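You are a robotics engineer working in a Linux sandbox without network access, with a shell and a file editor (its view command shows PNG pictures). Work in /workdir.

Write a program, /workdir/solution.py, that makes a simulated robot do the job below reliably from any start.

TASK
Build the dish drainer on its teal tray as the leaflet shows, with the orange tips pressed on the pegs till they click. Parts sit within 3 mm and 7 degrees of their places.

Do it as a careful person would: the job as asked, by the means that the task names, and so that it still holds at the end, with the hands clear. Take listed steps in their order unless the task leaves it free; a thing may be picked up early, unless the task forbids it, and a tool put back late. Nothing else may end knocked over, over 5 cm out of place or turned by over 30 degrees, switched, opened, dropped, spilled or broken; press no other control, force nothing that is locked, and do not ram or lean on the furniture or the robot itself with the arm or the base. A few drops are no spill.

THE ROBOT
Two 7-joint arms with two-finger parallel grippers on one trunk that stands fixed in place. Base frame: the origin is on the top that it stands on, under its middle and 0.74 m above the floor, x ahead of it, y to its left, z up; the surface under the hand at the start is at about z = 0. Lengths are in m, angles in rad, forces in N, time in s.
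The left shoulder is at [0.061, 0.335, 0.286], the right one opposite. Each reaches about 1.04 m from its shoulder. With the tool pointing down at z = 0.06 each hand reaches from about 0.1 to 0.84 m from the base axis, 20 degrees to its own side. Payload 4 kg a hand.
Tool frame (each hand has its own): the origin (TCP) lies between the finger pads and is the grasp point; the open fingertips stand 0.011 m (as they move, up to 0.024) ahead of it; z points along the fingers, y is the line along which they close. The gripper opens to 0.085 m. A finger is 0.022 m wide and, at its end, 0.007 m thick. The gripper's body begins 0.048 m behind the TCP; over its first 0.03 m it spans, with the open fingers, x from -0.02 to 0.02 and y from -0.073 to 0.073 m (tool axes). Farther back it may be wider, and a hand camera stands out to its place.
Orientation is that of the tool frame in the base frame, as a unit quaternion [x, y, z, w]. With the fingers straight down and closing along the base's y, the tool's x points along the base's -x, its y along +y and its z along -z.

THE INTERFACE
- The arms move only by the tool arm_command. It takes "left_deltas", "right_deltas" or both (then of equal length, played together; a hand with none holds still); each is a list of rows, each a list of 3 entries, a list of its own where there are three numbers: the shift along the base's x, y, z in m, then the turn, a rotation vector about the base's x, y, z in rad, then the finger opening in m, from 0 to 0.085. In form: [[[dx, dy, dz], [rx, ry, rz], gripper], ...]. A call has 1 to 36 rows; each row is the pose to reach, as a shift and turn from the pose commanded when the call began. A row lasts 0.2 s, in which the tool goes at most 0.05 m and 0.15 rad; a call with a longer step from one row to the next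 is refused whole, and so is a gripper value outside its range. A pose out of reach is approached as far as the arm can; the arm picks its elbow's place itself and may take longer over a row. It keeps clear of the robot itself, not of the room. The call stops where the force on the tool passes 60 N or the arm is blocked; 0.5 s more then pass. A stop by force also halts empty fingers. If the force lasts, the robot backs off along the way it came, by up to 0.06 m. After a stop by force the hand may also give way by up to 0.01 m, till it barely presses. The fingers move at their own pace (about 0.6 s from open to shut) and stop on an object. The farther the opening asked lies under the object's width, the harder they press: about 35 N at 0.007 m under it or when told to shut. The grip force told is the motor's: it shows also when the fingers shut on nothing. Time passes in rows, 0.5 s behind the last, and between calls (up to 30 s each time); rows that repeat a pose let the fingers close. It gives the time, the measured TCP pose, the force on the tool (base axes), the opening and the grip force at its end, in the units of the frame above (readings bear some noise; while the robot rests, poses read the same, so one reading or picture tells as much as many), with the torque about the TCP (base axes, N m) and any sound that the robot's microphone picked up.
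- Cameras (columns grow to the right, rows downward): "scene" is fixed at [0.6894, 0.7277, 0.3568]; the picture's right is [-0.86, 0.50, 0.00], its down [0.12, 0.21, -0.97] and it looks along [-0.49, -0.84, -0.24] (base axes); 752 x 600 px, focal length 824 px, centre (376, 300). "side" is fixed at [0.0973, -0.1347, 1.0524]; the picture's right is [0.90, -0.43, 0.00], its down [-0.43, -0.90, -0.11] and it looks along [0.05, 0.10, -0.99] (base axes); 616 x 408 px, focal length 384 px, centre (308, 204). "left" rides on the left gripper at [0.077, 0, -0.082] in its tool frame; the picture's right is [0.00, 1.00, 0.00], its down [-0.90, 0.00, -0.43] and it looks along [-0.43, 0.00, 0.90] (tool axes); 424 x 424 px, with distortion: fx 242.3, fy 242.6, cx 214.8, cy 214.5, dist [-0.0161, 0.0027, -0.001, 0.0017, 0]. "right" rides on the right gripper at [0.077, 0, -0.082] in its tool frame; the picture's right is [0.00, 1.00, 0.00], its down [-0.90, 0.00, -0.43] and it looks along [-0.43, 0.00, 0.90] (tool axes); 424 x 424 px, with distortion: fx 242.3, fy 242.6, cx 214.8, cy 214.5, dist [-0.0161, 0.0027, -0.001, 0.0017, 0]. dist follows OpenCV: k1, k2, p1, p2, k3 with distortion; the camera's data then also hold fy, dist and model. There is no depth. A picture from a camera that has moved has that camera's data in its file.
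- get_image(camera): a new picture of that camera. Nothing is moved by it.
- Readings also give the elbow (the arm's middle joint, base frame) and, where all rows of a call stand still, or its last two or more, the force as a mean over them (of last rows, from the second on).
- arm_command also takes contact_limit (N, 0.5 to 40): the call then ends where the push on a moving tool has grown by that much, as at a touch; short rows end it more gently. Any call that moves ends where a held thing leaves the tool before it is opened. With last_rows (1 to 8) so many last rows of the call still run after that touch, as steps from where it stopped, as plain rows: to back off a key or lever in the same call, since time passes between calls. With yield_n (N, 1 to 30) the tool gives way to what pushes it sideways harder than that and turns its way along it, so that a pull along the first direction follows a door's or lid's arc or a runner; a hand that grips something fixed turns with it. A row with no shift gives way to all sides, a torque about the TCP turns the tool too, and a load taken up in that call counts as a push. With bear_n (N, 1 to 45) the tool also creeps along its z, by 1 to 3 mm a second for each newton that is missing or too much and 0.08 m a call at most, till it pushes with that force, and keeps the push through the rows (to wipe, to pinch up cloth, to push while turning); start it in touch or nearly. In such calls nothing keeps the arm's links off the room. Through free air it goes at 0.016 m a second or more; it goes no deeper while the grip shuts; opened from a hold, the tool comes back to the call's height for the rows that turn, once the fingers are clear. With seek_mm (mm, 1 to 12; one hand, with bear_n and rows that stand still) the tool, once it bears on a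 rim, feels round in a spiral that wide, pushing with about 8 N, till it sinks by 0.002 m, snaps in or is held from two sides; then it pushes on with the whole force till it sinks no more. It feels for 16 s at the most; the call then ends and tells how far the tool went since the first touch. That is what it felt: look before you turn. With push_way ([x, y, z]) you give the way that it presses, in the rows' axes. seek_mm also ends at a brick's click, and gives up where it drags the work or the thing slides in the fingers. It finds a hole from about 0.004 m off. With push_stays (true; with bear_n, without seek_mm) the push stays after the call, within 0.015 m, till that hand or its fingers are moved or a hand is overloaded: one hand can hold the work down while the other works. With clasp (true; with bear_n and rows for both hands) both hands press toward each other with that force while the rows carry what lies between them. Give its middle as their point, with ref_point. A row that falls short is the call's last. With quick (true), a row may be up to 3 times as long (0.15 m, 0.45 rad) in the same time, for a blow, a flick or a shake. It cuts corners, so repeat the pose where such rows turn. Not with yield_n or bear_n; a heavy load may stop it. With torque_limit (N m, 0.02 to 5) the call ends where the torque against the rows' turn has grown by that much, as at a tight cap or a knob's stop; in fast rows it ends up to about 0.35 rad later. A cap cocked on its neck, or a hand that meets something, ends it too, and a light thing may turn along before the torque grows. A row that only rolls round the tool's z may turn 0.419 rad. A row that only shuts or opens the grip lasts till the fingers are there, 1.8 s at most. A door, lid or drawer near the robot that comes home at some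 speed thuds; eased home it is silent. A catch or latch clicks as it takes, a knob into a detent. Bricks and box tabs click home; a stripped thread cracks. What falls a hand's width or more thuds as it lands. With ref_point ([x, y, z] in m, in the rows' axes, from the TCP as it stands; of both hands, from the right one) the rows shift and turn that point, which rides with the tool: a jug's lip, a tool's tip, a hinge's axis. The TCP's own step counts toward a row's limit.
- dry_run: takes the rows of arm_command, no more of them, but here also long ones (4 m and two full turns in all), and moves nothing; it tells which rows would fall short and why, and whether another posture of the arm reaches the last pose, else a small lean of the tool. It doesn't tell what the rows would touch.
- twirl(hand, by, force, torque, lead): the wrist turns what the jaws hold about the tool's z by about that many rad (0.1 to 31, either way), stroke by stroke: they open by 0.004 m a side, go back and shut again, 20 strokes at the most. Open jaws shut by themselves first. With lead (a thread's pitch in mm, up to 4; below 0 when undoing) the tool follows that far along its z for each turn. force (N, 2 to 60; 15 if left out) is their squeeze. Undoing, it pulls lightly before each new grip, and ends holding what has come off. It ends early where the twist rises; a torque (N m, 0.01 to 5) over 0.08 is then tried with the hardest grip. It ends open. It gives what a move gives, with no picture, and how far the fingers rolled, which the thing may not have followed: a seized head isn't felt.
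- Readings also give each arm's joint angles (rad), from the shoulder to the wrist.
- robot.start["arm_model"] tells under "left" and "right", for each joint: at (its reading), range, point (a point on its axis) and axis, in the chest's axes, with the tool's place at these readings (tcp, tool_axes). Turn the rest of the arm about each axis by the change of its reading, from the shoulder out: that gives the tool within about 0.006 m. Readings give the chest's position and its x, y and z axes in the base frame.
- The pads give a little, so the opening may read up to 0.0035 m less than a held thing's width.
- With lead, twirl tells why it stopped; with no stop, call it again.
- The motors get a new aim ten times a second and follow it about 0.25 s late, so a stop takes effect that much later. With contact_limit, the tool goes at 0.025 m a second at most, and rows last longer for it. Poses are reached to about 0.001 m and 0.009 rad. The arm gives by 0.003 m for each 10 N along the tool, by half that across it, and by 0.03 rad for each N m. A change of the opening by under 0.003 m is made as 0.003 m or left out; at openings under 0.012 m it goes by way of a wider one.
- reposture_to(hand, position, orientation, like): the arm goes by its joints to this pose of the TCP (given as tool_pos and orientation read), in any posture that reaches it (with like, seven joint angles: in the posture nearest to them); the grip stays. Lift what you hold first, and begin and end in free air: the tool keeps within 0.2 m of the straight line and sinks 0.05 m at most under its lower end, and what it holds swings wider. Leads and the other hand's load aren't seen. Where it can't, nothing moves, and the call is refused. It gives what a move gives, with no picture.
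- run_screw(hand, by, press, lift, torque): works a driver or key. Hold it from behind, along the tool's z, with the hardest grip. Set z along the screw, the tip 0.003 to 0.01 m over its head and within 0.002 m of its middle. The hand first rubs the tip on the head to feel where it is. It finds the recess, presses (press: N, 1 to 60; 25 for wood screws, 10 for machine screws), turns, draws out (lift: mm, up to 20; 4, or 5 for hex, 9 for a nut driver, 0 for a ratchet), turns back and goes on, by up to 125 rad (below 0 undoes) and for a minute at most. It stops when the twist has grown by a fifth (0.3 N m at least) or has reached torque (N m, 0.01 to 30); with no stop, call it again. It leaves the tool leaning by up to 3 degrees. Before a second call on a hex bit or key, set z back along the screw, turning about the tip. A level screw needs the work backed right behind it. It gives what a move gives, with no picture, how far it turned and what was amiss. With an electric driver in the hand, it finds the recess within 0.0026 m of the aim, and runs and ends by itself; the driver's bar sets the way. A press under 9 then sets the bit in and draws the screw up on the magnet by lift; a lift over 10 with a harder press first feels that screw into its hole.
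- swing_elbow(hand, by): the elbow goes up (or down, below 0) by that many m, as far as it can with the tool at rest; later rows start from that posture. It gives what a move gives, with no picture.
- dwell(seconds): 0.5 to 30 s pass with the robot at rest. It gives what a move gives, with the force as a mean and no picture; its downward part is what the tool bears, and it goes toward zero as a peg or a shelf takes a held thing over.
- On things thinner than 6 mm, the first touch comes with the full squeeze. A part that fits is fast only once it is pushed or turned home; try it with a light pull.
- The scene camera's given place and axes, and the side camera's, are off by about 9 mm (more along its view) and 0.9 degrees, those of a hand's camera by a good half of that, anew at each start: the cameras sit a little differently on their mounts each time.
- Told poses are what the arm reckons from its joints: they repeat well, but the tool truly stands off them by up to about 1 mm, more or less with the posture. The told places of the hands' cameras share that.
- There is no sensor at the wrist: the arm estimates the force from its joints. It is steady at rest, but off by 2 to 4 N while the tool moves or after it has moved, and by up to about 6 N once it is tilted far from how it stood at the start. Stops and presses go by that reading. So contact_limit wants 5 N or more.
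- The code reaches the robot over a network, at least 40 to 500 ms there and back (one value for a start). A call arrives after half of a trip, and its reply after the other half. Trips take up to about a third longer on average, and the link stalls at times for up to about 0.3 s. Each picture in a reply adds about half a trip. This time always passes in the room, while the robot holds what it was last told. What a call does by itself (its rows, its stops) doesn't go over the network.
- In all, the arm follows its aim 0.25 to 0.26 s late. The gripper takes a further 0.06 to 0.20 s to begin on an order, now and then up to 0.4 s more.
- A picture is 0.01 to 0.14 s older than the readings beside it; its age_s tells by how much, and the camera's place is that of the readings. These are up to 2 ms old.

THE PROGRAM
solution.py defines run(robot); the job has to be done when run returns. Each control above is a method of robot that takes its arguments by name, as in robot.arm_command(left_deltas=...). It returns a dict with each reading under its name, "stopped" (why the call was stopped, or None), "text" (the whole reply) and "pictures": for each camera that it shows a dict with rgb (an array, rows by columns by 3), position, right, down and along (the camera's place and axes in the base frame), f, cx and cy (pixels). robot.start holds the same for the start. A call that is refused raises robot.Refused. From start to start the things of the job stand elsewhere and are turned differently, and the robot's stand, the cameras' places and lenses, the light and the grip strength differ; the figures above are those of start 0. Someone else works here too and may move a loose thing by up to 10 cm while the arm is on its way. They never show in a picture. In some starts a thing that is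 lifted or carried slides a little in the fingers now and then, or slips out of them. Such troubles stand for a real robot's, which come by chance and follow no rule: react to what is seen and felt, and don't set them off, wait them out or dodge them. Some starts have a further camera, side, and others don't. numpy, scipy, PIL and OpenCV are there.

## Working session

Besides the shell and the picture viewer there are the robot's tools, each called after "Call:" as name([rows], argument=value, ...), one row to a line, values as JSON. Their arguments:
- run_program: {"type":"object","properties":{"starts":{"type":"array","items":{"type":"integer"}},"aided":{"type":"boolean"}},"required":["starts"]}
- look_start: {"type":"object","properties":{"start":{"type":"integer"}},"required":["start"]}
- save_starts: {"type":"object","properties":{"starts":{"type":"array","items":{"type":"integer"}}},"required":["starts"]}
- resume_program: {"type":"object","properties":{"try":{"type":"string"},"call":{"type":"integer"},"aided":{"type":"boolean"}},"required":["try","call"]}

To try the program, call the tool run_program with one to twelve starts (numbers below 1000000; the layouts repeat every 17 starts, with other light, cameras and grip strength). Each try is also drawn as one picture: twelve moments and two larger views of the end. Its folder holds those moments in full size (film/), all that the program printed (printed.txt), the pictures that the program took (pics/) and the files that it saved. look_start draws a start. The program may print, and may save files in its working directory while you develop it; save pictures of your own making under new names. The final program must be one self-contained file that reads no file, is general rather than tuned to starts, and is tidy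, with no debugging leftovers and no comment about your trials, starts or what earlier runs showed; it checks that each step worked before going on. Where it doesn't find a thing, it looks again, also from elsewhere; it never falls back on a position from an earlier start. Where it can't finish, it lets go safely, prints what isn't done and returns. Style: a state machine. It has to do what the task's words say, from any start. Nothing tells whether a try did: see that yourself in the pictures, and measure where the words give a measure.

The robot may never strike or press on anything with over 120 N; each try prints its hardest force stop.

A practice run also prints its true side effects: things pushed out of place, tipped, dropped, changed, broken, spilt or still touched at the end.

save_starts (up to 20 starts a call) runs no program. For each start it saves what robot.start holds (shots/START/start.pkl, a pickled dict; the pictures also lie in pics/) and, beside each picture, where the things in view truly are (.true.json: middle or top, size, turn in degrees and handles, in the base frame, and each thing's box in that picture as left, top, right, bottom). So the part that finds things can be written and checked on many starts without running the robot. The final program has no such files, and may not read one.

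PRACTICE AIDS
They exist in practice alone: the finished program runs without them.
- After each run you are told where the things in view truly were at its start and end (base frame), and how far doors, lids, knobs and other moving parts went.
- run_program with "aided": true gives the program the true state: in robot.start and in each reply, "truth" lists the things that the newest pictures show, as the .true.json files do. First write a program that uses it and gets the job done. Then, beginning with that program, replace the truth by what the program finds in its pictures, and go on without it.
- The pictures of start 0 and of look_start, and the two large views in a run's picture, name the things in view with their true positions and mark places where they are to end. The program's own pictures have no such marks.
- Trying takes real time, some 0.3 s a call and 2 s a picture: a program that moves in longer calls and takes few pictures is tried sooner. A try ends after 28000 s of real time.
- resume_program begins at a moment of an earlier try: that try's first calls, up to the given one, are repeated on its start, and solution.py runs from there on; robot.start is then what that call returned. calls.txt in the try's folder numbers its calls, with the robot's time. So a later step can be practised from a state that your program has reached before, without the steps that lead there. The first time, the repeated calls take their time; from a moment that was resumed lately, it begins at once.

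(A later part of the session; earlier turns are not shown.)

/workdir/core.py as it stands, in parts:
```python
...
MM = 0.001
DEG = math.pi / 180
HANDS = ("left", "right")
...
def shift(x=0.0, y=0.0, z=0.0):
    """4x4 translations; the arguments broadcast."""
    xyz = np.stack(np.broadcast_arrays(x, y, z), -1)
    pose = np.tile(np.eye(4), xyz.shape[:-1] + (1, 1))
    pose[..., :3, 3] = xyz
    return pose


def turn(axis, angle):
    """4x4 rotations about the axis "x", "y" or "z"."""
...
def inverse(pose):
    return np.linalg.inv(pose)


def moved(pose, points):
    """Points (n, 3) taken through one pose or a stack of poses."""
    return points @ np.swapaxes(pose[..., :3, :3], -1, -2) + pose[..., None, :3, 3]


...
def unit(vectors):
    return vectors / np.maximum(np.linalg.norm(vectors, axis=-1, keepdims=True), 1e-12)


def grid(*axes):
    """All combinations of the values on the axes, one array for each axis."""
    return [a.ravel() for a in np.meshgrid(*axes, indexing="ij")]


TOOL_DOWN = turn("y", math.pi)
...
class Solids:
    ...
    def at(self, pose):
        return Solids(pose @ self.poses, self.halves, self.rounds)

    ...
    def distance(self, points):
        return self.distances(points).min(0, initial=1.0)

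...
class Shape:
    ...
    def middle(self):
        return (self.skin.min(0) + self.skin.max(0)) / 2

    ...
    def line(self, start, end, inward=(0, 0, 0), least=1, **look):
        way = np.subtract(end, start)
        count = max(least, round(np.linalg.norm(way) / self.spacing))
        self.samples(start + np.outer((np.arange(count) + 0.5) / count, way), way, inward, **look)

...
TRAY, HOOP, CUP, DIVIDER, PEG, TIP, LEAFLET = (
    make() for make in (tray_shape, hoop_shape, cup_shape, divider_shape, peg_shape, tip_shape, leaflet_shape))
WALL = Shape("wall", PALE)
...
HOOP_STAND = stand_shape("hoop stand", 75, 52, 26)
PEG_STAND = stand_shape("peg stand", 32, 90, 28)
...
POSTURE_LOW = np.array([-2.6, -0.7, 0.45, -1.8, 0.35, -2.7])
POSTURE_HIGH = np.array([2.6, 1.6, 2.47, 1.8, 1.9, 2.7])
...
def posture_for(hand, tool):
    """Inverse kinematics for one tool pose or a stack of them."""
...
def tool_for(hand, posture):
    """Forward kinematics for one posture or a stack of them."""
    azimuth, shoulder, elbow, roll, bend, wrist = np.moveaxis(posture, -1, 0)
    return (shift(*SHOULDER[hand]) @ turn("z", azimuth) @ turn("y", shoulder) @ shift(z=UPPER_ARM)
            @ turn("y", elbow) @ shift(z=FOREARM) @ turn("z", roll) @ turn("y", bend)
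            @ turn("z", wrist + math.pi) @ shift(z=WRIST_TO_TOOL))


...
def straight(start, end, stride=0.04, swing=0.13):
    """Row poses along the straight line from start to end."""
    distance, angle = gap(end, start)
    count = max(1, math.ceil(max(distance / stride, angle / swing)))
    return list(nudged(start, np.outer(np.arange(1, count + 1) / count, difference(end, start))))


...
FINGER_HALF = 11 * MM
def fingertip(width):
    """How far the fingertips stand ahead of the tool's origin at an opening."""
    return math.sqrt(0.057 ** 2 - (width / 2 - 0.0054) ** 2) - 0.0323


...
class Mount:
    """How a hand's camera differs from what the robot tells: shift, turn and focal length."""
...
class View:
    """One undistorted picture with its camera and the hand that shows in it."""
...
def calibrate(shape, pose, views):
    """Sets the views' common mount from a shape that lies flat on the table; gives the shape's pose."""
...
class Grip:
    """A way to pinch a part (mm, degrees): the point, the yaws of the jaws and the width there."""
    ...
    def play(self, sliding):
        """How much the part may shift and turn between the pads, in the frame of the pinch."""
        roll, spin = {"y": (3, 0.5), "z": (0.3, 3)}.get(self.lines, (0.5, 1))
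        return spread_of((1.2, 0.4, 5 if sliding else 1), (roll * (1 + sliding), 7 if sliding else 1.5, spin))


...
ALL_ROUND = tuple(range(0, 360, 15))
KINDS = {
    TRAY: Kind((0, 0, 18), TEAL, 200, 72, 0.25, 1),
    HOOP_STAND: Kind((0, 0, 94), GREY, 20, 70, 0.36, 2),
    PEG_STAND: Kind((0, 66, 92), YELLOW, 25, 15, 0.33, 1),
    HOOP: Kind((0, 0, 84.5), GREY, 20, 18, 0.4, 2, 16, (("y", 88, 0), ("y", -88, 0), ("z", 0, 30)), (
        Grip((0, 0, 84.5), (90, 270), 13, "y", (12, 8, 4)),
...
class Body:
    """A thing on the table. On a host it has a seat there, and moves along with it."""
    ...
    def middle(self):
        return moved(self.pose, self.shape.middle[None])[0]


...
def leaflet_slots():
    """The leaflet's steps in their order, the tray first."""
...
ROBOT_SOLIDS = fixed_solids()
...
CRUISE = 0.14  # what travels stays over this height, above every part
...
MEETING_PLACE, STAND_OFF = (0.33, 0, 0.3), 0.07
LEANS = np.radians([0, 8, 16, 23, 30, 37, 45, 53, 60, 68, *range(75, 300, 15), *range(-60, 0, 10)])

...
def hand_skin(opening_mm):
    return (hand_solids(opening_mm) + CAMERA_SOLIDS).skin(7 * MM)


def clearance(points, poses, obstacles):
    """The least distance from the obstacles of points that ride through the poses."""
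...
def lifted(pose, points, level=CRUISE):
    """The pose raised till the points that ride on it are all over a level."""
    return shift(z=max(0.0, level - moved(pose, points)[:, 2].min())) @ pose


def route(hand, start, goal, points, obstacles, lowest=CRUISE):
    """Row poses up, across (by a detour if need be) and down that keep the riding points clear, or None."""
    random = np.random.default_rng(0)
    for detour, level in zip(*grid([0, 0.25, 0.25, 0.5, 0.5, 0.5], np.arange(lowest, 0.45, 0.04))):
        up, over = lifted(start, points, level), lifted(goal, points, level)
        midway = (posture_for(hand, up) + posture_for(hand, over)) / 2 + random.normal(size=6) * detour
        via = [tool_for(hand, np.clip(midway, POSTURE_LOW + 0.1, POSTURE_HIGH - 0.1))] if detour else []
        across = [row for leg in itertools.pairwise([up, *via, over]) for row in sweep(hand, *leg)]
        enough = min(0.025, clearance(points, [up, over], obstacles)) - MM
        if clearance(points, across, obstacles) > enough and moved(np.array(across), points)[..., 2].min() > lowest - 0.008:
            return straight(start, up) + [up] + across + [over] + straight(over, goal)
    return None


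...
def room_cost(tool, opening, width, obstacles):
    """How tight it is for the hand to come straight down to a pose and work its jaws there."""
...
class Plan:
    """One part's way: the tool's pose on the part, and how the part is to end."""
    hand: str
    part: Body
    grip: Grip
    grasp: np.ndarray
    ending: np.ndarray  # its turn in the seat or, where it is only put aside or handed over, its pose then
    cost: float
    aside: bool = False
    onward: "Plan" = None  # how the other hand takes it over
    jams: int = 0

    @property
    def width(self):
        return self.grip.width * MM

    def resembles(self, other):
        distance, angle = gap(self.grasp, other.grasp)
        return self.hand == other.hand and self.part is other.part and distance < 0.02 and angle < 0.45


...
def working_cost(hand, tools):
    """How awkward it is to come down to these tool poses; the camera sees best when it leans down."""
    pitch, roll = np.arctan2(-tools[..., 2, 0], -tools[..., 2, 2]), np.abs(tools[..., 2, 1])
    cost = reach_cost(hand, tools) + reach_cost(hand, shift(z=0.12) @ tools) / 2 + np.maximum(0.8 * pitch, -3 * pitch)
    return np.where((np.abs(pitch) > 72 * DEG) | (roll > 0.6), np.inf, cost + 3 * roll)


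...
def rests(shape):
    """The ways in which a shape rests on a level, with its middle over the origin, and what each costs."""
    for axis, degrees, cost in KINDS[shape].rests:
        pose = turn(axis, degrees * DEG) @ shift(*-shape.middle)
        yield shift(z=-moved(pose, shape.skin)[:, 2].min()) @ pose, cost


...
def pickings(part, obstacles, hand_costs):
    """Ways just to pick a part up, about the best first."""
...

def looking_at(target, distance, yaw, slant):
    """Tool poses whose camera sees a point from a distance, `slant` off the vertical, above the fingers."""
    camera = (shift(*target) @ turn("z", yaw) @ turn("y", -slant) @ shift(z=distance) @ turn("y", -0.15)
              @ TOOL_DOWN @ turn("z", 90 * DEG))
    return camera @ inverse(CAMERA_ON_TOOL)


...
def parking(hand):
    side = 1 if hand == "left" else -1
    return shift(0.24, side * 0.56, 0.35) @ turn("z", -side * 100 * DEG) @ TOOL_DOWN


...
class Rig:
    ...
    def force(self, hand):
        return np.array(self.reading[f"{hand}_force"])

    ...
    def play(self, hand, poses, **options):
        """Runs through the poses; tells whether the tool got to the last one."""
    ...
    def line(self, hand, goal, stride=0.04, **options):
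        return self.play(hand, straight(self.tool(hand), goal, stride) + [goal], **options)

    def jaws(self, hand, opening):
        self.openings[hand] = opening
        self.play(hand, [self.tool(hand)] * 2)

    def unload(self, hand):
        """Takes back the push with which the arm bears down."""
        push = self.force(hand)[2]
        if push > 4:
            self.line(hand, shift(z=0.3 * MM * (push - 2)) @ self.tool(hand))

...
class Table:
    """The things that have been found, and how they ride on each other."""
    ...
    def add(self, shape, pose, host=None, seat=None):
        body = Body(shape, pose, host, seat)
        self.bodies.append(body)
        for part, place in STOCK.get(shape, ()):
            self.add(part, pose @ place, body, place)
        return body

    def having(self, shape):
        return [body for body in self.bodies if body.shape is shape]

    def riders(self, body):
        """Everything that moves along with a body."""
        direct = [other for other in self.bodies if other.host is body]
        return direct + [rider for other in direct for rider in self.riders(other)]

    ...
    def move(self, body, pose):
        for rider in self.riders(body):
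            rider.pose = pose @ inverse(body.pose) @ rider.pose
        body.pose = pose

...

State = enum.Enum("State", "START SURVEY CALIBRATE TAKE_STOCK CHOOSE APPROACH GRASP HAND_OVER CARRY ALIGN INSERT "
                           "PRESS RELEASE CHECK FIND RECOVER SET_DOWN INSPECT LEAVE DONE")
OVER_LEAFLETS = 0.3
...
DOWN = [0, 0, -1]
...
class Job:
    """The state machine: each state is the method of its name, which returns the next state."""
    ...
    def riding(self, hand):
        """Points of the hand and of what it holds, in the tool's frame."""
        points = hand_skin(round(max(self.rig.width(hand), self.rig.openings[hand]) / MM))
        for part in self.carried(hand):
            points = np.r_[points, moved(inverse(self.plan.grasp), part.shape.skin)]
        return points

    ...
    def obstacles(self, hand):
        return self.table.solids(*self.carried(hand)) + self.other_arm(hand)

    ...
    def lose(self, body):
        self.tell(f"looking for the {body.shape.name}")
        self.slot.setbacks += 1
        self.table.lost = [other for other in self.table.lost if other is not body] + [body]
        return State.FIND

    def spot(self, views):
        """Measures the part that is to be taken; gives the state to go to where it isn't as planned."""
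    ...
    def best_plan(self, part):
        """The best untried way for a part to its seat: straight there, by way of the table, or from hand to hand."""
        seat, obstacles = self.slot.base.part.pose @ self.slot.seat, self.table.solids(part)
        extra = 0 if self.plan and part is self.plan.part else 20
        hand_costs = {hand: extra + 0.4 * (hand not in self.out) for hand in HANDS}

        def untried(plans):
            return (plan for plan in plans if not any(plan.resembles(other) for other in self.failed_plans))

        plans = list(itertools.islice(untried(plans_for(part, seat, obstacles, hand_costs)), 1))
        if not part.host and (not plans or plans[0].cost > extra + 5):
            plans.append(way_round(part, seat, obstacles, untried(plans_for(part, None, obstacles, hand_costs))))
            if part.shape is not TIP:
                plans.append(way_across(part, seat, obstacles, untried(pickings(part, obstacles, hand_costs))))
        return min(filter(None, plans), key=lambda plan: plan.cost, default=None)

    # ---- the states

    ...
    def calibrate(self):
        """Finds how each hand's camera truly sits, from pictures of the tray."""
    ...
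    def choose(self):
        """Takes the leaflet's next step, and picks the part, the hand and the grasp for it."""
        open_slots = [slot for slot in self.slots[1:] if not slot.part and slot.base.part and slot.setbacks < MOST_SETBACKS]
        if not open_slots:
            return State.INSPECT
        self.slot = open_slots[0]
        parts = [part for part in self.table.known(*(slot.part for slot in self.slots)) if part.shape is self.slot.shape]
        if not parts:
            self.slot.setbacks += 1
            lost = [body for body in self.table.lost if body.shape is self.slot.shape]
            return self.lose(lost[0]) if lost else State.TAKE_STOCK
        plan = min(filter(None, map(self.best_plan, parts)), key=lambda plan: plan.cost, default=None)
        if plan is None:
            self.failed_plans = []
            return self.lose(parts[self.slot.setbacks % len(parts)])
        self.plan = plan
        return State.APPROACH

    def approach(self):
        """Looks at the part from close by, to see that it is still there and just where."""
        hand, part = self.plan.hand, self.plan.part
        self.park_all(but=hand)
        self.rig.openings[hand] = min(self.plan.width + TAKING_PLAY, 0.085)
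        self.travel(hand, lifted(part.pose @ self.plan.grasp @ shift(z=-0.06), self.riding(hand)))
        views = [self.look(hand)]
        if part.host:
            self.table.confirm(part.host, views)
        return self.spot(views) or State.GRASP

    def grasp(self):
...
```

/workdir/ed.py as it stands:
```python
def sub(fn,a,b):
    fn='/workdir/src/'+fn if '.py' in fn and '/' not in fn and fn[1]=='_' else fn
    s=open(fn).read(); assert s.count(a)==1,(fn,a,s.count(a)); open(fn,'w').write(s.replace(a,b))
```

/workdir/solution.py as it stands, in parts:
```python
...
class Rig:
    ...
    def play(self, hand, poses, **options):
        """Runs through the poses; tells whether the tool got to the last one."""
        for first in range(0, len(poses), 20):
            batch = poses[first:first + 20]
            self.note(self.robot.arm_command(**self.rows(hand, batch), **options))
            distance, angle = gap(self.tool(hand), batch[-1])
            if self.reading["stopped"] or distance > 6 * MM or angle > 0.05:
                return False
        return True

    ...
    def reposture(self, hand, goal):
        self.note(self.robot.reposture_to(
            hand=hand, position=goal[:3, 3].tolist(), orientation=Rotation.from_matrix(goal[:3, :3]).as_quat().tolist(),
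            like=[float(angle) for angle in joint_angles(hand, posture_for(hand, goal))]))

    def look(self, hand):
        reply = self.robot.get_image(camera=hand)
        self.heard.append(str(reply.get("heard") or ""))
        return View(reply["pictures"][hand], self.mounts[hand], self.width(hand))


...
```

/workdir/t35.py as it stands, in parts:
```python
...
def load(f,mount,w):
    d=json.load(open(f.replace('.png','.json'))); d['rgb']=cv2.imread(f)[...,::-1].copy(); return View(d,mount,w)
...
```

```bash
cd /workdir; cp core_034.py solution.py; awk '{printf "%s %s %s | ", $1,$2,$4} NR%8==0 {print ""}' runs/034_start237/calls.txt | sed 's/arm_command/cmd/g; s/reposture_to/rep/g; s/get_image/img/g' | sed -n 17,30p; python - <<'E'
import glob, json, cv2, numpy as np
fs=sorted(glob.glob('runs/034_start237/pics/*.png'))
sel=[]
for f in fs:
    d=json.load(open(f[:-4]+'.json')); p=np.array(d['position']); a=np.array(d['along']); v=np.array([0.133,0.353,0])-p
    if v@a/np.linalg.norm(v)>0.95 and np.linalg.norm(v)<0.36: sel.append(f)
print(sel)
ims=[cv2.imread(f) for f in sel[:6]]
cv2.imwrite('v/d237.png', np.vstack([np.hstack(ims[:3]),np.hstack(ims[3:6])]))
E
cat src/a_geom.py | sed -n 1,96p; sed -n '/^class Solids/,/^class Shape/p' src/b_kit.py; grep -n -A12 "^DIVIDER\|def divider" src/b_kit.py; cat res.py | head -40
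```

```text
129 307.2 cmd | 130 307.4 img | 131 312.6 cmd | 132 312.8 img | 133 314.8 cmd | 134 315.0 img | 135 318.3 cmd | 136 319.8 cmd | 
137 321.7 cmd | 138 321.9 img | 139 327.4 cmd | 140 332.2 rep | 141 337.6 cmd | 142 340.1 cmd | 143 340.3 img | 144 341.9 cmd | 
145 345.0 cmd | 146 345.3 img | 147 346.8 cmd | 148 348.5 cmd | 149 352.7 cmd | 150 354.1 cmd | 151 355.3 cmd | 152 356.4 cmd | 
153 361.1 cmd | 154 363.7 cmd | 155 365.5 rep | 156 369.6 cmd | 157 369.8 img | 158 374.1 cmd | 159 374.3 img | 160 378.9 cmd | 
161 379.1 img | 162 382.6 cmd | 163 382.8 img | 164 405.6 cmd | 165 410.4 cmd | 166 412.4 cmd | 167 412.6 img | 168 414.9 cmd | 
169 415.1 img | 170 417.3 cmd | 171 417.5 img | 172 436.4 cmd | 173 438.5 cmd | 174 438.7 img | 175 440.9 cmd | 176 441.2 img | 
177 443.8 cmd | 178 444.0 img | 179 446.2 cmd | 180 446.4 img | 181 472.0 cmd | 182 474.1 cmd | 183 474.3 img | 184 476.5 cmd | 
185 476.7 img | 186 478.9 cmd | 187 479.2 img | 188 481.4 cmd | 189 481.6 img | 190 506.9 cmd | 191 509.0 cmd | 192 509.2 img | 
193 511.5 cmd | 194 511.7 img | 195 513.9 cmd | 196 514.1 img | 197 534.4 cmd | 198 536.5 cmd | 199 536.7 img | 200 538.9 cmd | 
201 539.1 img | 202 541.7 cmd | 203 541.9 img | 204 544.2 cmd | 205 544.4 img | 206 570.3 cmd | 207 572.5 cmd | 208 572.6 img | 
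209 574.9 cmd | 210 575.0 img | 211 577.3 cmd | 212 577.5 img | 213 596.5 cmd | 214 598.4 cmd | 215 598.6 img | 216 600.9 cmd | 
217 601.0 img | 218 603.3 cmd | 219 603.5 img | 220 627.1 cmd | 221 628.1 rep | 222 632.5 cmd | 223 632.6 img | 224 634.2 cmd | 
225 637.6 cmd | 226 637.8 img | 227 639.5 cmd | 228 641.2 cmd | 229 645.7 cmd | 230 645.9 img | 231 651.0 cmd | 232 651.2 img | 
233 653.3 cmd | 234 653.5 img | 235 657.3 cmd | 236 657.5 img | 237 659.3 cmd | 238 661.0 cmd | 239 661.2 img | 240 669.0 cmd | 
['runs/034_start237/pics/081_left.png', 'runs/034_start237/pics/124_left.png', 'runs/034_start237/pics/197_left.png', 'runs/034_start237/pics/199_left.png', 'runs/034_start237/pics/201_left.png', 'runs/034_start237/pics/205_left.png', 'runs/034_start237/pics/207_left.png', 'runs/034_start237/pics/209_left.png', 'runs/034_start237/pics/211_left.png', 'runs/034_start237/pics/215_left.png', 'runs/034_start237/pics/217_left.png', 'runs/034_start237/pics/219_left.png', 'runs/034_start237/pics/221_left.png', 'runs/034_start237/pics/225_left.png', 'runs/034_start237/pics/227_left.png', 'runs/034_start237/pics/229_left.png', 'runs/034_start237/pics/233_left.png', 'runs/034_start237/pics/235_left.png', 'runs/034_start237/pics/237_left.png', 'runs/034_start237/pics/239_left.png', 'runs/034_start237/pics/243_left.png', 'runs/034_start237/pics/245_left.png', 'runs/034_start237/pics/247_left.png', 'runs/034_start237/pics/250_left.png', 'runs/034_start237/pics/253_left.png', 'runs/034_start237/pics/255_left.png']
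"""Builds the dish drainer on its tray, in the leaflet's order: hoops, cup, divider, pegs, tips.

Every thing is a small solid model whose edges are fitted to the pictures of the hands' cameras.
A part is measured before it is taken, in the fingers, over its seat and after it is let go; what
was moved, has slid or has fallen is looked for and handled anew. `Job` is the state machine.
"""
import contextlib
import dataclasses
import enum
import functools
import itertools
import math
from dataclasses import dataclass, field

import cv2
import numpy as np
from scipy.spatial.transform import Rotation

MM = 0.001
DEG = math.pi / 180
HANDS = ("left", "right")
OTHER = {"left": "right", "right": "left"}


# ---------------------------------------------------------------- poses

def shift(x=0.0, y=0.0, z=0.0):
    """4x4 translations; the arguments broadcast."""
    xyz = np.stack(np.broadcast_arrays(x, y, z), -1)
    pose = np.tile(np.eye(4), xyz.shape[:-1] + (1, 1))
    pose[..., :3, 3] = xyz
    return pose


def turn(axis, angle):
    """4x4 rotations about the axis "x", "y" or "z"."""
    i, j = {"x": (1, 2), "y": (2, 0), "z": (0, 1)}[axis]
    pose = np.tile(np.eye(4), np.shape(angle) + (1, 1))
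    pose[..., i, i] = pose[..., j, j] = np.cos(angle)
    pose[..., j, i] = np.sin(angle)
    pose[..., i, j] = -np.sin(angle)
    return pose


def frame(position, rotation):
    pose = np.eye(4)
    pose[:3, :3], pose[:3, 3] = rotation, position
    return pose


def inverse(pose):
    return np.linalg.inv(pose)


def moved(pose, points):
    """Points (n, 3) taken through one pose or a stack of poses."""
    return points @ np.swapaxes(pose[..., :3, :3], -1, -2) + pose[..., None, :3, 3]


def nudged(pose, step):
    """Poses shifted by step[:3] and turned about their own origin by step[3:], in base axes."""
    step = np.asarray(step, float)
    result = np.tile(pose, step.shape[:-1] + (1, 1))
    result[..., :3, :3] = Rotation.from_rotvec(step[..., 3:]).as_matrix() @ pose[:3, :3]
    result[..., :3, 3] += step[..., :3]
    return result


def difference(to, start):
    """The step for which nudged(start, step) is `to`."""
    spin = Rotation.from_matrix(to[:3, :3] @ start[:3, :3].T).as_rotvec()
    return np.r_[to[:3, 3] - start[:3, 3], spin]


def gap(a, b):
    """Distance and angle between two poses."""
    step = difference(a, b)
    return np.linalg.norm(step[:3]), np.linalg.norm(step[3:])


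def levelled(pose):
    """The nearest pose that stands upright on the table."""
    return shift(*pose[:2, 3]) @ turn("z", math.atan2(pose[1, 0], pose[0, 0]))


def unit(vectors):
    return vectors / np.maximum(np.linalg.norm(vectors, axis=-1, keepdims=True), 1e-12)


def grid(*axes):
    """All combinations of the values on the axes, one array for each axis."""
    return [a.ravel() for a in np.meshgrid(*axes, indexing="ij")]


TOOL_DOWN = turn("y", math.pi)

class Solids:
    """Boxes and cylinders (round about their z), each with a pose and half sizes."""

    def __init__(self, poses=(), halves=(), rounds=()):
        self.poses = np.reshape(poses, (-1, 4, 4))
        self.halves = np.reshape(halves, (-1, 3))
        self.rounds = np.array(rounds, bool)

    def __add__(self, other):
        return Solids(np.r_[self.poses, other.poses], np.r_[self.halves, other.halves],
                      np.r_[self.rounds, other.rounds])

    def at(self, pose):
        return Solids(pose @ self.poses, self.halves, self.rounds)

    def grown(self, by):
        return Solids(self.poses, self.halves + by, self.rounds)

    def near(self, point, within):
        keep = self.distances(point[None])[:, 0] < within
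        return Solids(self.poses[keep], self.halves[keep], self.rounds[keep])

    def local(self, points):
        return (points - self.poses[:, None, :3, 3]) @ self.poses[:, :3, :3]

    def distances(self, points):
        """Signed distance from each solid (rows) to each point (columns)."""
        local = np.abs(self.local(points))
        local[self.rounds, :, 0] = np.hypot(local[self.rounds, :, 0], local[self.rounds, :, 1])
        beyond = local - self.halves[:, None]
        beyond[self.rounds, :, 1] = -1
        return np.linalg.norm(np.maximum(beyond, 0), axis=-1) + np.minimum(beyond.max(-1), 0)

    def distance(self, points):
        return self.distances(points).min(0, initial=1.0)

    def hide(self, eye, points):
        """Which of the points lie behind or inside a solid, seen from the eye."""
        start = self.local(eye[None])
        way = self.local(points) - start + 1e-12
        middle, spread = -start / way, self.halves[:, None] / np.abs(way)
        flat = (way[..., :2] ** 2).sum(-1)
        closest = -(way[..., :2] * start[..., :2]).sum(-1) / flat
        chord = closest ** 2 + (self.halves[:, :1] ** 2 - (start[..., :2] ** 2).sum(-1)) / flat
        middle[self.rounds, :, :2] = closest[self.rounds, :, None]
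        spread[self.rounds, :, :2] = np.sqrt(np.maximum(chord[self.rounds, :, None], 0))
        enter, leave = (middle - spread).max(-1), (middle + spread).min(-1)
        return (np.maximum(enter, 0) < np.minimum(leave, 1)).any(0)

    def skin(self, spacing):
        """Points along the long edges and round the rims, for clearance tests."""
        points = []
        for pose, half, is_round in zip(self.poses, self.halves, self.rounds):
            heights = np.linspace(-1, 1, 2 + int(2 * half[2] / max(spacing, half[:2].min())))
            angle, z = grid(np.arange(8) * math.pi / 4, heights)
            across = np.c_[np.cos(angle), np.sin(angle)]
            points.append(moved(pose, np.c_[across if is_round else np.round(across), z] * half))
        return np.concatenate(points)


class Shape:
199:def divider_shape():
200-    divider = Shape("divider", YELLOW)
201-    divider.block((-23.3, -1.7, 0), (23.3, 1.7, 76))
202-    divider.outline((-23.3, -1.5, 0), (23.3, 1.5, 76), top=True)
203-    divider.block((-13.2, -5.2, 76), (13.2, 5.2, 93.2))
204-    divider.outline((-14, -6, 76), (14, 6, 94), rounding=2.5)
205-    return divider
206-
207-
208-def peg_shape():
209-    peg = Shape("peg", WOOD)
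210-    peg.rod((0, 0, 0), (0, 0, 94.5), 6, ends=(-1, 1), inner=True)
211-    peg.rod((0, 0, 94.5), (0, 0, 104), 4, ends=(1,), inner=True)
# res.py RUN N [python settings] : appends a resume from the last snapshot at or before my call number N
import sys,pickle,base64
run=sys.argv[1].replace('.','_start'); f=open(f'runs/{run}/states.pkl','rb'); S=[]
while True:
    try: S.append(pickle.load(f))
    except Exception: break
n,name,slot,b=[s for s in S if s[0]<=int(sys.argv[2]) and (len(sys.argv)<5 or s[1]==sys.argv[4])][-1]
open('solution.py','a').write(f"_RESUME = ({name!r}, {base64.b64encode(b)!r}); _SEED = 1\n{sys.argv[3] if len(sys.argv)>3 else ''}\n"); print('resume',run,'call',n-1,name,slot)
```

View /workdir/v/d237.png

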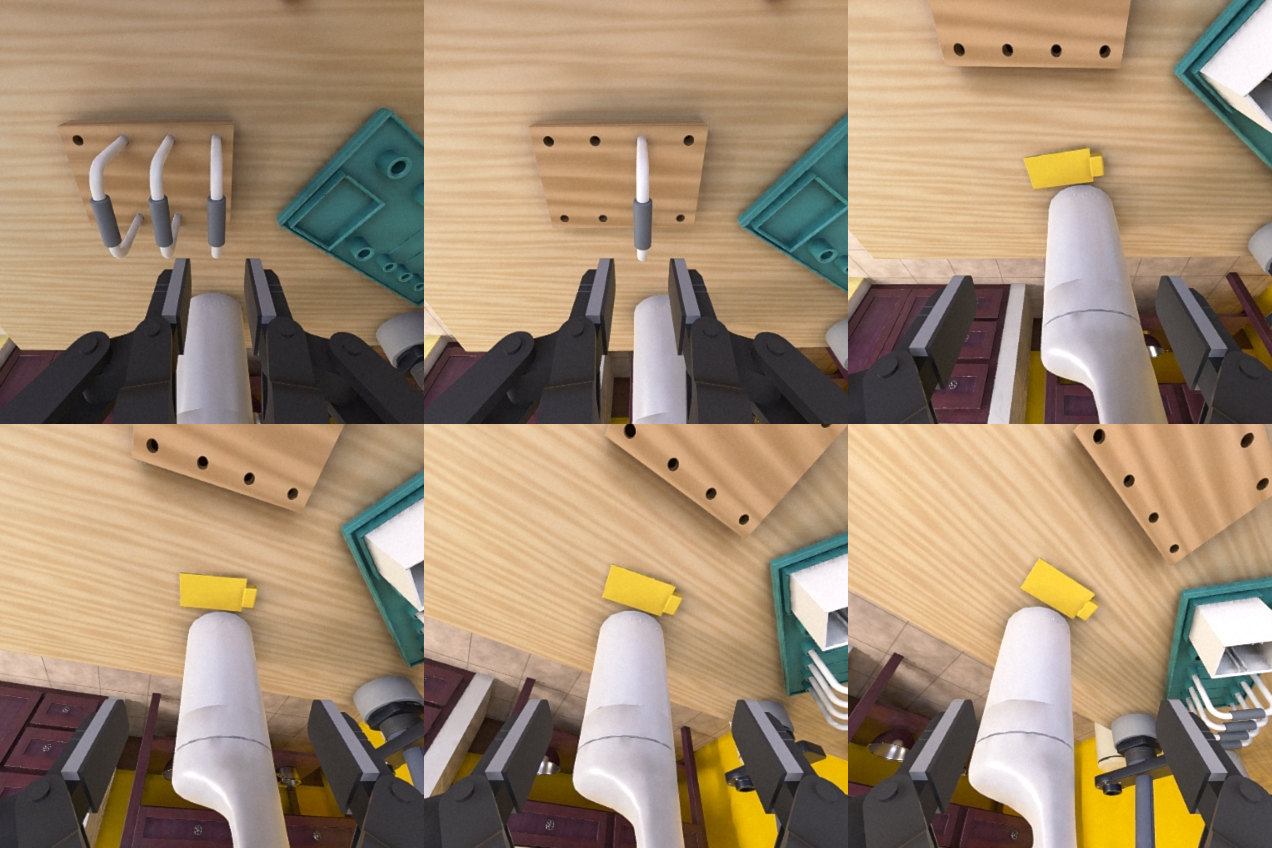

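```bash
cd /workdir; cat ed.py; python - <<'E'
from ed import sub
sub('src/e_plan.py', '''def route(hand, start, goal, points, obstacles, lowest=CRUISE):
    """Row poses up, across (by a detour if need be) and down that keep the riding points clear, or None."""
    random = np.random.default_rng(0)
    for detour, level in zip(*grid([0, 0.25, 0.25, 0.5, 0.5, 0.5], np.arange(lowest, 0.45, 0.04))):
        up, over = lifted(start, points, level), lifted(goal, points, level)
        midway = (posture_for(hand, up) + posture_for(hand, over)) / 2 + random.normal(size=6) * detour
        via = [tool_for(hand, np.clip(midway, POSTURE_LOW + 0.1, POSTURE_HIGH - 0.1))] if detour else []
        across = ''', '''def ways_over(hand, start, goal, points, lowest):
    """Poses to pass from over a start to over a goal: directly, by a detour, and at last with the arm tucked in."""
    random = np.random.default_rng(0)
    for detour, level in zip(*grid([0, 0.25, 0.25, 0.5, 0.5, 0.5], np.arange(lowest, 0.45, 0.04))):
        up, over = lifted(start, points, level), lifted(goal, points, level)
        midway = (posture_for(hand, up) + posture_for(hand, over)) / 2 + random.normal(size=6) * detour
        yield [up, tool_for(hand, np.clip(midway, POSTURE_LOW + 0.1, POSTURE_HIGH - 0.1)), over] if detour else [up, over]
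    for tucked, level in itertools.product(TUCKED, np.arange(lowest, 0.4, 0.06)):
        up, over = lifted(start, points, level), lifted(goal, points, level)
        postures = posture_for(hand, np.array([up, over]))
        postures[:, 1:5] = tucked
        yield [up, *tool_for(hand, postures), over]


def route(hand, start, goal, points, obstacles, lowest=CRUISE):
    """Row poses up, across and down that keep the riding points clear, or None."""
    for up, *via, over in ways_over(hand, start, goal, points, lowest):
        across = ''')
sub('src/e_plan.py', '''LEANS = np''', '''TUCKED = ((-0.3, 2.0, 0, 1.44), (-0.45, 1.8, 0, 1.75), (-0.15, 2.15, 0, 1.15))  # from the shoulder to the wrist bend
FINGERTIPS = Grip((0, 0, 0), ALL_ROUND, 0, "", ())  # no pinch: the shut fingers only bear on a part
LEANS = np''')
sub('src/e_plan.py', '''its turn in the seat or, where it is only put aside or handed over, its pose then''', '''its turn in the seat or, where it is only put aside, dragged or handed over, its pose then''')
sub('src/e_plan.py', '''def looking_at(''', '''def slides(part, obstacles):
    """Clear shifts along the table that give a loose part more room, each with its cost."""
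    points, axis = moved(part.pose, part.shape.skin), part.pose[:3, 2]
    near = obstacles.near(part.middle, 0.25)
    at_first, options = near.distance(points).min(), []
    for heading, length in zip(*grid(np.radians(ALL_ROUND), [0.04, 0.07, 0.1])):
        way = np.array([math.cos(heading), math.sin(heading), 0])
        room = [near.distance(points + step * way).min() for step in np.linspace(0, length, 11)[1:]]
        rolling = abs(np.cross(way, axis)[2]) * (KINDS[part.shape].turns > 2)
        if min(room) > min(at_first, 4 * MM) - MM and (part.middle + length * way)[0] > 0.1:
            options.append((8 * rolling - 100 * min(room[-1], 0.06), shift(*length * way)))
    for cost, slide in sorted(options, key=lambda option: option[0])[:8]:
        picking = next(pickings(Body(part.shape, slide @ part.pose), obstacles, dict.fromkeys(HANDS, 0)), None)
        yield slide, cost + (min(picking.cost, 20) if picking else 25)


def draggings(part, obstacles):
    """Ways to bear on a low part with the shut fingers and drag it to where it can be taken, about the best first."""
    solids, shut = part.shape.solids.at(part.pose), hand_skin(0)
    if np.ptp(moved(part.pose, part.shape.skin)[:, 2]) > 0.03:
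        return
    spots = solids.poses[:, :3, 3] + np.outer(np.arange(0, 0.015, MM), [0, 0, 1])[:, None]
    spots = np.array([column[solids.distance(column) < 0][-1] for column in np.swapaxes(spots, 0, 1)])
    yaw, lean = grid(np.radians(FINGERTIPS.yaws), np.radians([0, 15, 30, 40, 50]))
    tools = turn("z", yaw) @ turn("y", -lean) @ TOOL_DOWN @ shift(-FINGER_HALF * np.sign(lean), 0, -fingertip(0))
    tools = (shift(*spots.T)[:, None] @ tools).reshape(-1, 4, 4)
    off_middle = np.repeat(np.linalg.norm(spots - part.middle, axis=1), len(yaw))
    options = [(total, hand, tool, slide) for slide, cost in slides(part, obstacles) for hand in HANDS
               for total, tool in zip(cost + 30 * off_middle + working_cost(hand, tools) + working_cost(hand, slide @ tools), tools)
               if np.isfinite(total)]
    for cost, hand, tool, slide in sorted(options, key=lambda option: option[0])[:600]:
        along = shift(*np.outer(slide[:3, 3], np.linspace(0, 1, 6))) @ tool
        if clearance(shut, along, obstacles) > 4 * MM and np.isfinite(room_cost(tool, 0, 0, obstacles)):
            yield Plan(hand, part, FINGERTIPS, inverse(part.pose) @ tool, slide @ part.pose, cost + 50)


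def looking_at(''')
sub('src/i_job.py', '''CHOOSE APPROACH GRASP HAND_OVER CARRY ALIGN INSERT "
                           "PRESS''', '''CHOOSE APPROACH DRAG GRASP HAND_OVER CARRY ALIGN "
                           "INSERT PRESS''')
sub('src/i_job.py', '''straight there, by way of the table, or from hand to hand."""''', '''straight there, by way of the table, or from hand to hand.

        Where it offers no grasp at all, it is first dragged to a better place.
        """''')
sub('src/i_job.py', '''pickings(part, obstacles, hand_costs))))
''', '''pickings(part, obstacles, hand_costs))))
            if not any(plans):
                plans += itertools.islice(untried(draggings(part, obstacles)), 1)
''')
sub('src/i_job.py', '''        self.slot = open_slots[0]
''', '''        if self.slot is not open_slots[0]:
            self.slot, self.plan = open_slots[0], None
''')
sub('src/i_job.py', '''        return self.spot(views) or State.GRASP
''', '''        return self.spot(views) or (State.DRAG if self.plan.grip is FINGERTIPS else State.GRASP)

    def drag(self):
        """Bears on the part with the shut fingers and slides it along the table."""
        hand, part = self.plan.hand, self.plan.part
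        touch = part.pose @ self.plan.grasp
        self.rig.jaws(hand, 0)
        self.rig.line(hand, lifted(touch, self.riding(hand)))
        if not self.rig.line(hand, shift(z=6 * MM) @ touch, 0.01, contact_limit=12):
            raise Blocked
        self.rig.line(hand, shift(z=-2 * MM) @ touch, 2 * MM, contact_limit=6)
        start, slide = self.rig.tool(hand), shift(*(self.plan.ending - part.pose)[:2, 3])
        self.rig.play(hand, [start] * 4 + straight(start, slide @ start, 7 * MM), bear_n=10, push_way=DOWN)
        self.rig.unload(hand)
        self.table.move(part, shift(*(self.rig.tool(hand) - start)[:2, 3]) @ part.pose)
        self.failed_plans.append(self.plan)
        return self.lose(part)
''')
E
sh build.sh; cat > t40.py <<'E'
import time, numpy as np
import core as c, core_034 as o
from core import *
np.set_printoptions(precision=3, suppress=True)
# router
start = tool_for("right", np.array([2.272,0.427,2.293,-0.33,1.192,-0.189]))
for g in (parking("right"), shift(0.33,-0.05,0.3)@turn("x",0.6)@TOOL_DOWN):
    t=time.time(); r=route("right", start, g, hand_skin(13), ROBOT_SOLIDS); print(r and len(r), time.time()-t)
# 237
def table237():
    T=Table(); tray=T.add(TRAY, shift(0.221,0.1)@turn("z",55*DEG)); sl=leaflet_slots()
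    for s in sl[1:6]: T.add(s.shape, tray.pose@s.seat, tray, s.seat)
    hs=T.add(HOOP_STAND, shift(0.2995,0.379)@turn("z",-91*DEG))
    for b in T.riders(hs): T.bodies.remove(b)
    return T,tray,sl
T,tray,sl=table237()
rest=[p for p,_ in rests(DIVIDER)][0]
d=T.add(DIVIDER, shift(0.133,0.353)@turn("z",10*DEG)@rest)
print('tab',moved(d.pose,np.array([[0,0,0.09]])), T.solids(d).distance(moved(d.pose,DIVIDER.skin)).min())
ob=T.solids(d)
print(next(pickings(d,ob,dict.fromkeys(HANDS,0)),None))
t=time.time()
for s,cst in slides(d,ob): print(s[:2,3],cst)
print(time.time()-t); t=time.time()
for p in itertools.islice(draggings(d,ob),3):
    tool=d.pose@p.grasp; pts=moved(tool,hand_skin(0)); print(p.hand,p.cost,tool[:3,3],tool[:3,2],(p.ending-d.pose)[:2,3],pts[pts[:,2].argmin()],time.time()-t)
# other shapes
for shape,i,xy in ((HOOP,0,(0.052,-0.226)),(PEG,0,(0.125,0.33)),(TIP,0,(0.127,0.33)),(TIP,1,(0.06,0.02)),(CUP,1,(0.16,0.33))):
    T,tray,sl=table237(); b=T.add(shape, shift(*xy)@turn("z",90*DEG)@[p for p,_ in rests(shape)][i]); ob=T.solids(b); t=time.time()
    p=next(draggings(b,ob),None); k=next(pickings(b,ob,dict.fromkeys(HANDS,0)),None)
    print(shape.name,'pick',k and k.cost,'drag',p and (p.hand,p.cost,(b.pose@p.grasp)[:3,3],(b.pose@p.grasp)[:3,2],(p.ending-b.pose)[:2,3]),time.time()-t)
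E
python t40.py
```

```text
def sub(fn,a,b):
    fn='/workdir/src/'+fn if '.py' in fn and '/' not in fn and fn[1]=='_' else fn
    s=open(fn).read(); assert s.count(a)==1,(fn,a,s.count(a)); open(fn,'w').write(s.replace(a,b))
43 0.44235777854919434
57 0.590165376663208
tab [[0.141 0.31  0.006]] -0.002414136926047576
None
[0.026 0.097] -1.375507852948462
[0.035 0.061] 0.11207559862398142
[0.  0.1] 0.020891125324464355
[0.018 0.068] 1.1038133416745355
[0.039 0.01 ] 2.827173395921793
[0.05  0.087] 1.1031384655974161
[0.04 0.  ] 4.08446555107461
[0.049 0.049] 1.5691603854456062
0.17454814910888672
left 50.27892959729899 [0.137 0.372 0.029] [-0.383 -0.663 -0.643] [0.026 0.097] [0.128 0.363 0.005] 0.21387553215026855
left 50.27892959729899 [0.135 0.373 0.029] [-0.198 -0.74  -0.643] [0.026 0.097] [0.128 0.362 0.005] 0.21930360794067383
left 50.556505858311986 [0.137 0.367 0.03 ] [-0.455 -0.455 -0.766] [0.026 0.097] [0.129 0.364 0.005] 0.2317829132080078
hoop pick 6.700831713261597 drag ('right', np.float64(51.68520422994902), array([ 0.096, -0.23 ,  0.035]), array([-0.321, -0.557, -0.766]), array([0.05 , 0.087])) 4.084498167037964
peg pick None drag ('left', np.float64(52.36221963830697), array([0.133, 0.385, 0.034]), array([-0.542, -0.542, -0.643]), array([0. , 0.1])) 1.6655900478363037
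tip pick 3.3407252217705157 drag None 3.387718915939331
tip pick None drag None 23.201891660690308
cup pick None drag None 0.16720962524414062
```

```bash
cd /workdir; python - <<'E'
from ed import sub
sub('src/e_plan.py', '''    tools = (shift(*spots.T)[:, None] @ tools).reshape(-1, 4, 4)
    off_middle = np.repeat(np.linalg.norm(spots - part.middle, axis=1), len(yaw))
''', '''    tools, near = (shift(*spots.T)[:, None] @ tools).reshape(-1, 4, 4), obstacles.near(part.middle, 0.1)
    tools = tools[[near.distance(moved(tool, shut[shut[:, 2] > -0.03])).min() > 4 * MM for tool in tools]]
    off_middle = np.linalg.norm(tools[:, :2, 3] - part.middle[:2], axis=1)
''')
sub('src/e_plan.py', '''options, key=lambda option: option[0])[:600]''', '''options, key=lambda option: option[0])[:200]''')
E
sh build.sh; python t40.py | tail -8; sed -n '/^class View/,/def project/p' src/d_vision.py; cat > t41.py <<'E'
import glob, json, sys, numpy as np, cv2, pickle
from core import *
out={}
for run,pose in (('237',shift(0.221,0.1)@turn("z",55*DEG)),('242',shift(0.285,-0.026)@turn("z",81*DEG))):
    fs=sorted(glob.glob(f'runs/034_start{run}/pics/*.png'))[4:20]
    for hand in ('right','left'):
        m=Mount(); vs=[]
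        for f in [f for f in fs if hand in f][3:8]:
            d=json.load(open(f[:-4]+'.json')); d['rgb']=cv2.imread(f)[...,::-1].copy(); vs.append(View(d,m,0.085))
        r=calibrate(TRAY,pose,vs); print(run,hand,len(vs),r.quality,r.pose[:3,3],m.error); out[run,hand]=m.error.tolist()
pickle.dump(out,open('cal41.pkl','wb'))
E
python t41.py
```

```text
left 50.59227276709446 [0.137 0.372 0.029] [-0.383 -0.663 -0.643] [0.026 0.097] [0.128 0.363 0.005] 0.20418262481689453
left 50.61396870069381 [0.135 0.373 0.029] [-0.198 -0.74  -0.643] [0.026 0.097] [0.128 0.362 0.005] 0.20915460586547852
left 50.72112377538942 [0.137 0.367 0.03 ] [-0.455 -0.455 -0.766] [0.026 0.097] [0.129 0.364 0.005] 0.2176523208618164
hoop pick 6.700831713261597 drag ('right', np.float64(51.69782097451845), array([ 0.018, -0.227,  0.033]), array([-0.383, -0.663, -0.643]), array([0.05 , 0.087])) 3.573801279067993
peg pick None drag ('left', np.float64(52.581185985695484), array([0.131, 0.381, 0.036]), array([-0.557, -0.321, -0.766]), array([0. , 0.1])) 1.3104248046875
tip pick 3.3407252217705157 drag None 0.7845990657806396
tip pick None drag None 1.2078089714050293
cup pick None drag None 0.14349937438964844
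class View:
    """One undistorted picture with its camera and the hand that shows in it."""

    def __init__(self, picture, mount, width):
        axes = Rotation.from_matrix(np.c_[picture["right"], picture["down"], picture["along"]]).as_matrix()
        self.told, self.mount = frame(picture["position"], axes), mount
        self.focal = np.array([picture["f"], picture.get("fy", picture["f"])])
        self.centre = np.array([picture["cx"], picture["cy"]]) - 0.5
        self.tool = self.told @ inverse(CAMERA_ON_TOOL)
        self.hand = hand_solids(round(max(width, 0) / MM)).at(self.tool)
        rgb = np.asarray(picture["rgb"], np.float32)
        self.size = np.array(rgb.shape[1::-1])
        lens = frame([0, 0, 0], np.r_[np.c_[np.diag(self.focal), self.centre], [[0, 0, 1]]])[:3, :3]
        places = cv2.initUndistortRectifyMap(lens, np.array(picture.get("dist", np.zeros(5)), float), None, lens,
                                             rgb.shape[1::-1], cv2.CV_32FC1)
        rgb = np.maximum(cv2.remap(rgb, *places, cv2.INTER_CUBIC, borderMode=cv2.BORDER_REPLICATE), 0)
        soft = cv2.GaussianBlur(rgb, (0, 0), 0.8)
        self.colours, brightness = colour_maps(soft)
        self.sharp, self.soft = cv2.GaussianBlur(rgb, (0, 0), 0.5) / brightness, soft / brightness

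    def camera(self, error=None):
        error = self.mount.error if error is None else error
        return self.told @ nudged(np.eye(4), error[:6])

    def project(self, pose, points, error=None):
237 right 5 0.8074248223574291 [0.22155913 0.1011351  0.        ] [-0.00136167  0.00190416 -0.00755644  0.00782886  0.00114273  0.00082371
 -0.00715008]
237 left 5 0.8475841116017611 [0.22190575 0.10153052 0.        ] [-0.00160511 -0.00393288  0.0026182   0.0056204  -0.00178658 -0.00163891
  0.00092925]
242 right 5 0.8582706282069683 [ 0.28577652 -0.02545545  0.        ] [ 0.00355073 -0.00313218  0.00037544 -0.00063451  0.00568052  0.00072463
 -0.00092455]
242 left 5 0.8429505137448505 [ 0.28671969 -0.0249743   0.        ] [ 0.00233642  0.00284222 -0.00067688  0.00539902 -0.00294931 -0.00942937
 -0.00609395]
```

```bash
cd /workdir; python - <<'E'
from ed import sub
sub('src/e_plan.py', '''    off_middle = np.linalg.norm(tools[:, :2, 3] - part.middle[:2], axis=1)
    options = [(total, hand, tool, slide) for slide, cost in slides(part, obstacles) for hand in HANDS
               for total, tool in zip(cost + 30 * off_middle + working_cost(hand, tools) + working_cost(hand, slide @ tools), tools)
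               if np.isfinite(total)]
''', '''    offsets, options = (tools @ shift(z=fingertip(0)))[:, :2, 3] - part.middle[:2], []
    for (slide, cost), hand in itertools.product(slides(part, obstacles), HANDS):
        way = unit(slide[:2, 3])
        askew = np.linalg.norm(offsets - np.outer(np.maximum(offsets @ way, 0), way), axis=1)
        totals = cost + 50 * askew + working_cost(hand, tools) + working_cost(hand, slide @ tools)
        options += [(total, hand, tool, slide) for total, tool in zip(totals, tools) if np.isfinite(total)]
''')
E
sh build.sh; python t40.py | tail -8; python - <<'E'
import pickle
cal=pickle.load(open('cal41.pkl','rb'))
open('h41.py','w').write('''

_CAL = %r


def run(robot):
    import time
    np.set_printoptions(precision=3, suppress=True)
    job = Job(robot); T = job.table; sl = job.slots
    which = "242" if robot.start["right_tool_pos"][0] < 0.12 else "237"
    for h in HANDS:
        job.rig.mounts[h].error = np.array(_CAL[which, h])
    job.calibrated = list(HANDS); job.surveys = 1
    if which == "237":
        tray = sl[0].part = T.add(TRAY, shift(0.2217, 0.1013) @ turn("z", 55 * DEG))
        for s in sl[1:6]:
            s.part = T.add(s.shape, tray.pose @ s.seat, tray, s.seat)
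        hs = T.add(HOOP_STAND, shift(0.2995, 0.379) @ turn("z", -91 * DEG))
        for b in T.riders(hs): T.bodies.remove(b)
        ps = T.add(PEG_STAND, shift(0.343, -0.242) @ turn("z", -77 * DEG))
        part = T.having(DIVIDER)[0]; part.host = None; part.pose = shift(0.2, 0.2, 0.1)
        for xy in ((0.442, 0.261), (0.479, 0.308), (0.372, -0.147)): T.add(TIP, shift(*xy))
        T.add(LEAFLET, shift(0.624, 0.103) @ turn("z", -87 * DEG)); job.slot = sl[6]
    else:
        tray = sl[0].part = T.add(TRAY, shift(0.286, -0.0252) @ turn("z", 81 * DEG))
        T.add(HOOP_STAND, shift(0.329, 0.325) @ turn("z", -127 * DEG))
        part = min(T.having(HOOP), key=lambda b: -b.pose[0, 3]); part.host = None; part.pose = shift(0.05, -0.23, 0)
        T.add(PEG_STAND, shift(0.299, -0.297) @ turn("z", -90 * DEG)); T.add(CUP, shift(0.137, 0.125) @ turn("z", 26 * DEG))
        for xy in ((0.145, 0.205), (0.155, -0.202), (0.4, -0.216)): T.add(TIP, shift(*xy))
        T.add(LEAFLET, shift(0.547, -0.024) @ turn("z", -85 * DEG)); job.slot = sl[1]
        job.out = ["right"]; job.rig.openings["right"] = 0.0
        job.rig.line("right", shift(z=-0.139) @ job.rig.tool("right"), 0.008, contact_limit=7)
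        job.rig.jaws("right", 0.02)
        job.plan = Plan("right", part, KINDS[HOOP].grips[1], np.eye(4), np.eye(4), 0)
    T.add(WALL, shift(T.having(LEAFLET)[0].pose[0, 3] + 0.13))
    job.state = job.lose(part); first = job.slot
    while not first.part and first.setbacks < 6 and job.rig.clock < robot.start["clock"] + 420:
        name = job.state.name
        try:
            job.state = getattr(job, name.lower())()
        except (Blocked, robot.Refused) as e:
            import traceback; print("blocked", traceback.format_exc()[-400:], job.rig.reading["stopped"]); job.slot.setbacks += 1; job.state = State.RECOVER
        p = job.plan
        print(round(job.rig.clock), name, "->", job.state.name, part.middle, p and (p.hand, p.grip.width, round(p.cost, 1), p.aside, bool(p.onward)), flush=True)
        if name == "DRAG": print(job.rig.reading["text"][:300], job.rig.force(p.hand), p.ending[:3, 3])
''' % cal)
E
cat core.py h41.py > solution.py; python -c "import solution"; grep -n "def leaflet_shape" -A14 src/b_kit.py
```

```text
left 50.20223235223039 [0.135 0.373 0.029] [-0.198 -0.74  -0.643] [0.026 0.097] [0.128 0.362 0.005] 0.1746518611907959
left 50.29373347366893 [0.137 0.372 0.029] [-0.383 -0.663 -0.643] [0.026 0.097] [0.128 0.363 0.005] 0.17983508110046387
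left 50.42659448633225 [0.132 0.373 0.029] [-0.    -0.766 -0.643] [0.026 0.097] [0.128 0.361 0.005] 0.18718934059143066
hoop pick 6.700831713261597 drag ('right', np.float64(50.42920368129314), array([ 0.086, -0.184,  0.037]), array([-0.557, -0.321, -0.766]), array([0.05 , 0.087])) 3.46671986579895
peg pick None drag ('left', np.float64(50.93964934127416), array([0.125, 0.389, 0.034]), array([-0.   , -0.766, -0.643]), array([0. , 0.1])) 1.2752537727355957
tip pick 3.3407252217705157 drag None 0.771981954574585
tip pick None drag None 1.1398460865020752
cup pick None drag None 0.13863587379455566
229:def leaflet_shape():
230-    """A page that leans back on a prop, with its foot along x."""
231-    leaflet = Shape("leaflet", PAPER, 10.0)
232-    page = shift(0, -96, 6.5) @ turn("x", 60 * DEG)
233-    leaflet.solid(page @ shift(0, 148, -8), (211, 152, 8))
234-    leaflet.block((-211, -20, 0), (211, 96, 100))
235-    leaflet.block((-211, -95, -20), (211, -20, 8))
236-    corners = moved(page, np.array([(-211, 0, 0), (211, 0, 0), (211, 300, 0), (-211, 300, 0)], float))
237-    for start, end in zip(corners, np.roll(corners, -1, 0)):
238-        leaflet.line(start, end, corners.mean(0) - (start + end) / 2, inner=True)
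239-    return leaflet
240-
241-
242-TRAY, HOOP, CUP, DIVIDER, PEG, TIP, LEAFLET = (
243-    make() for make in (tray_shape, hoop_shape, cup_shape, divider_shape, peg_shape, tip_shape, leaflet_shape))
```

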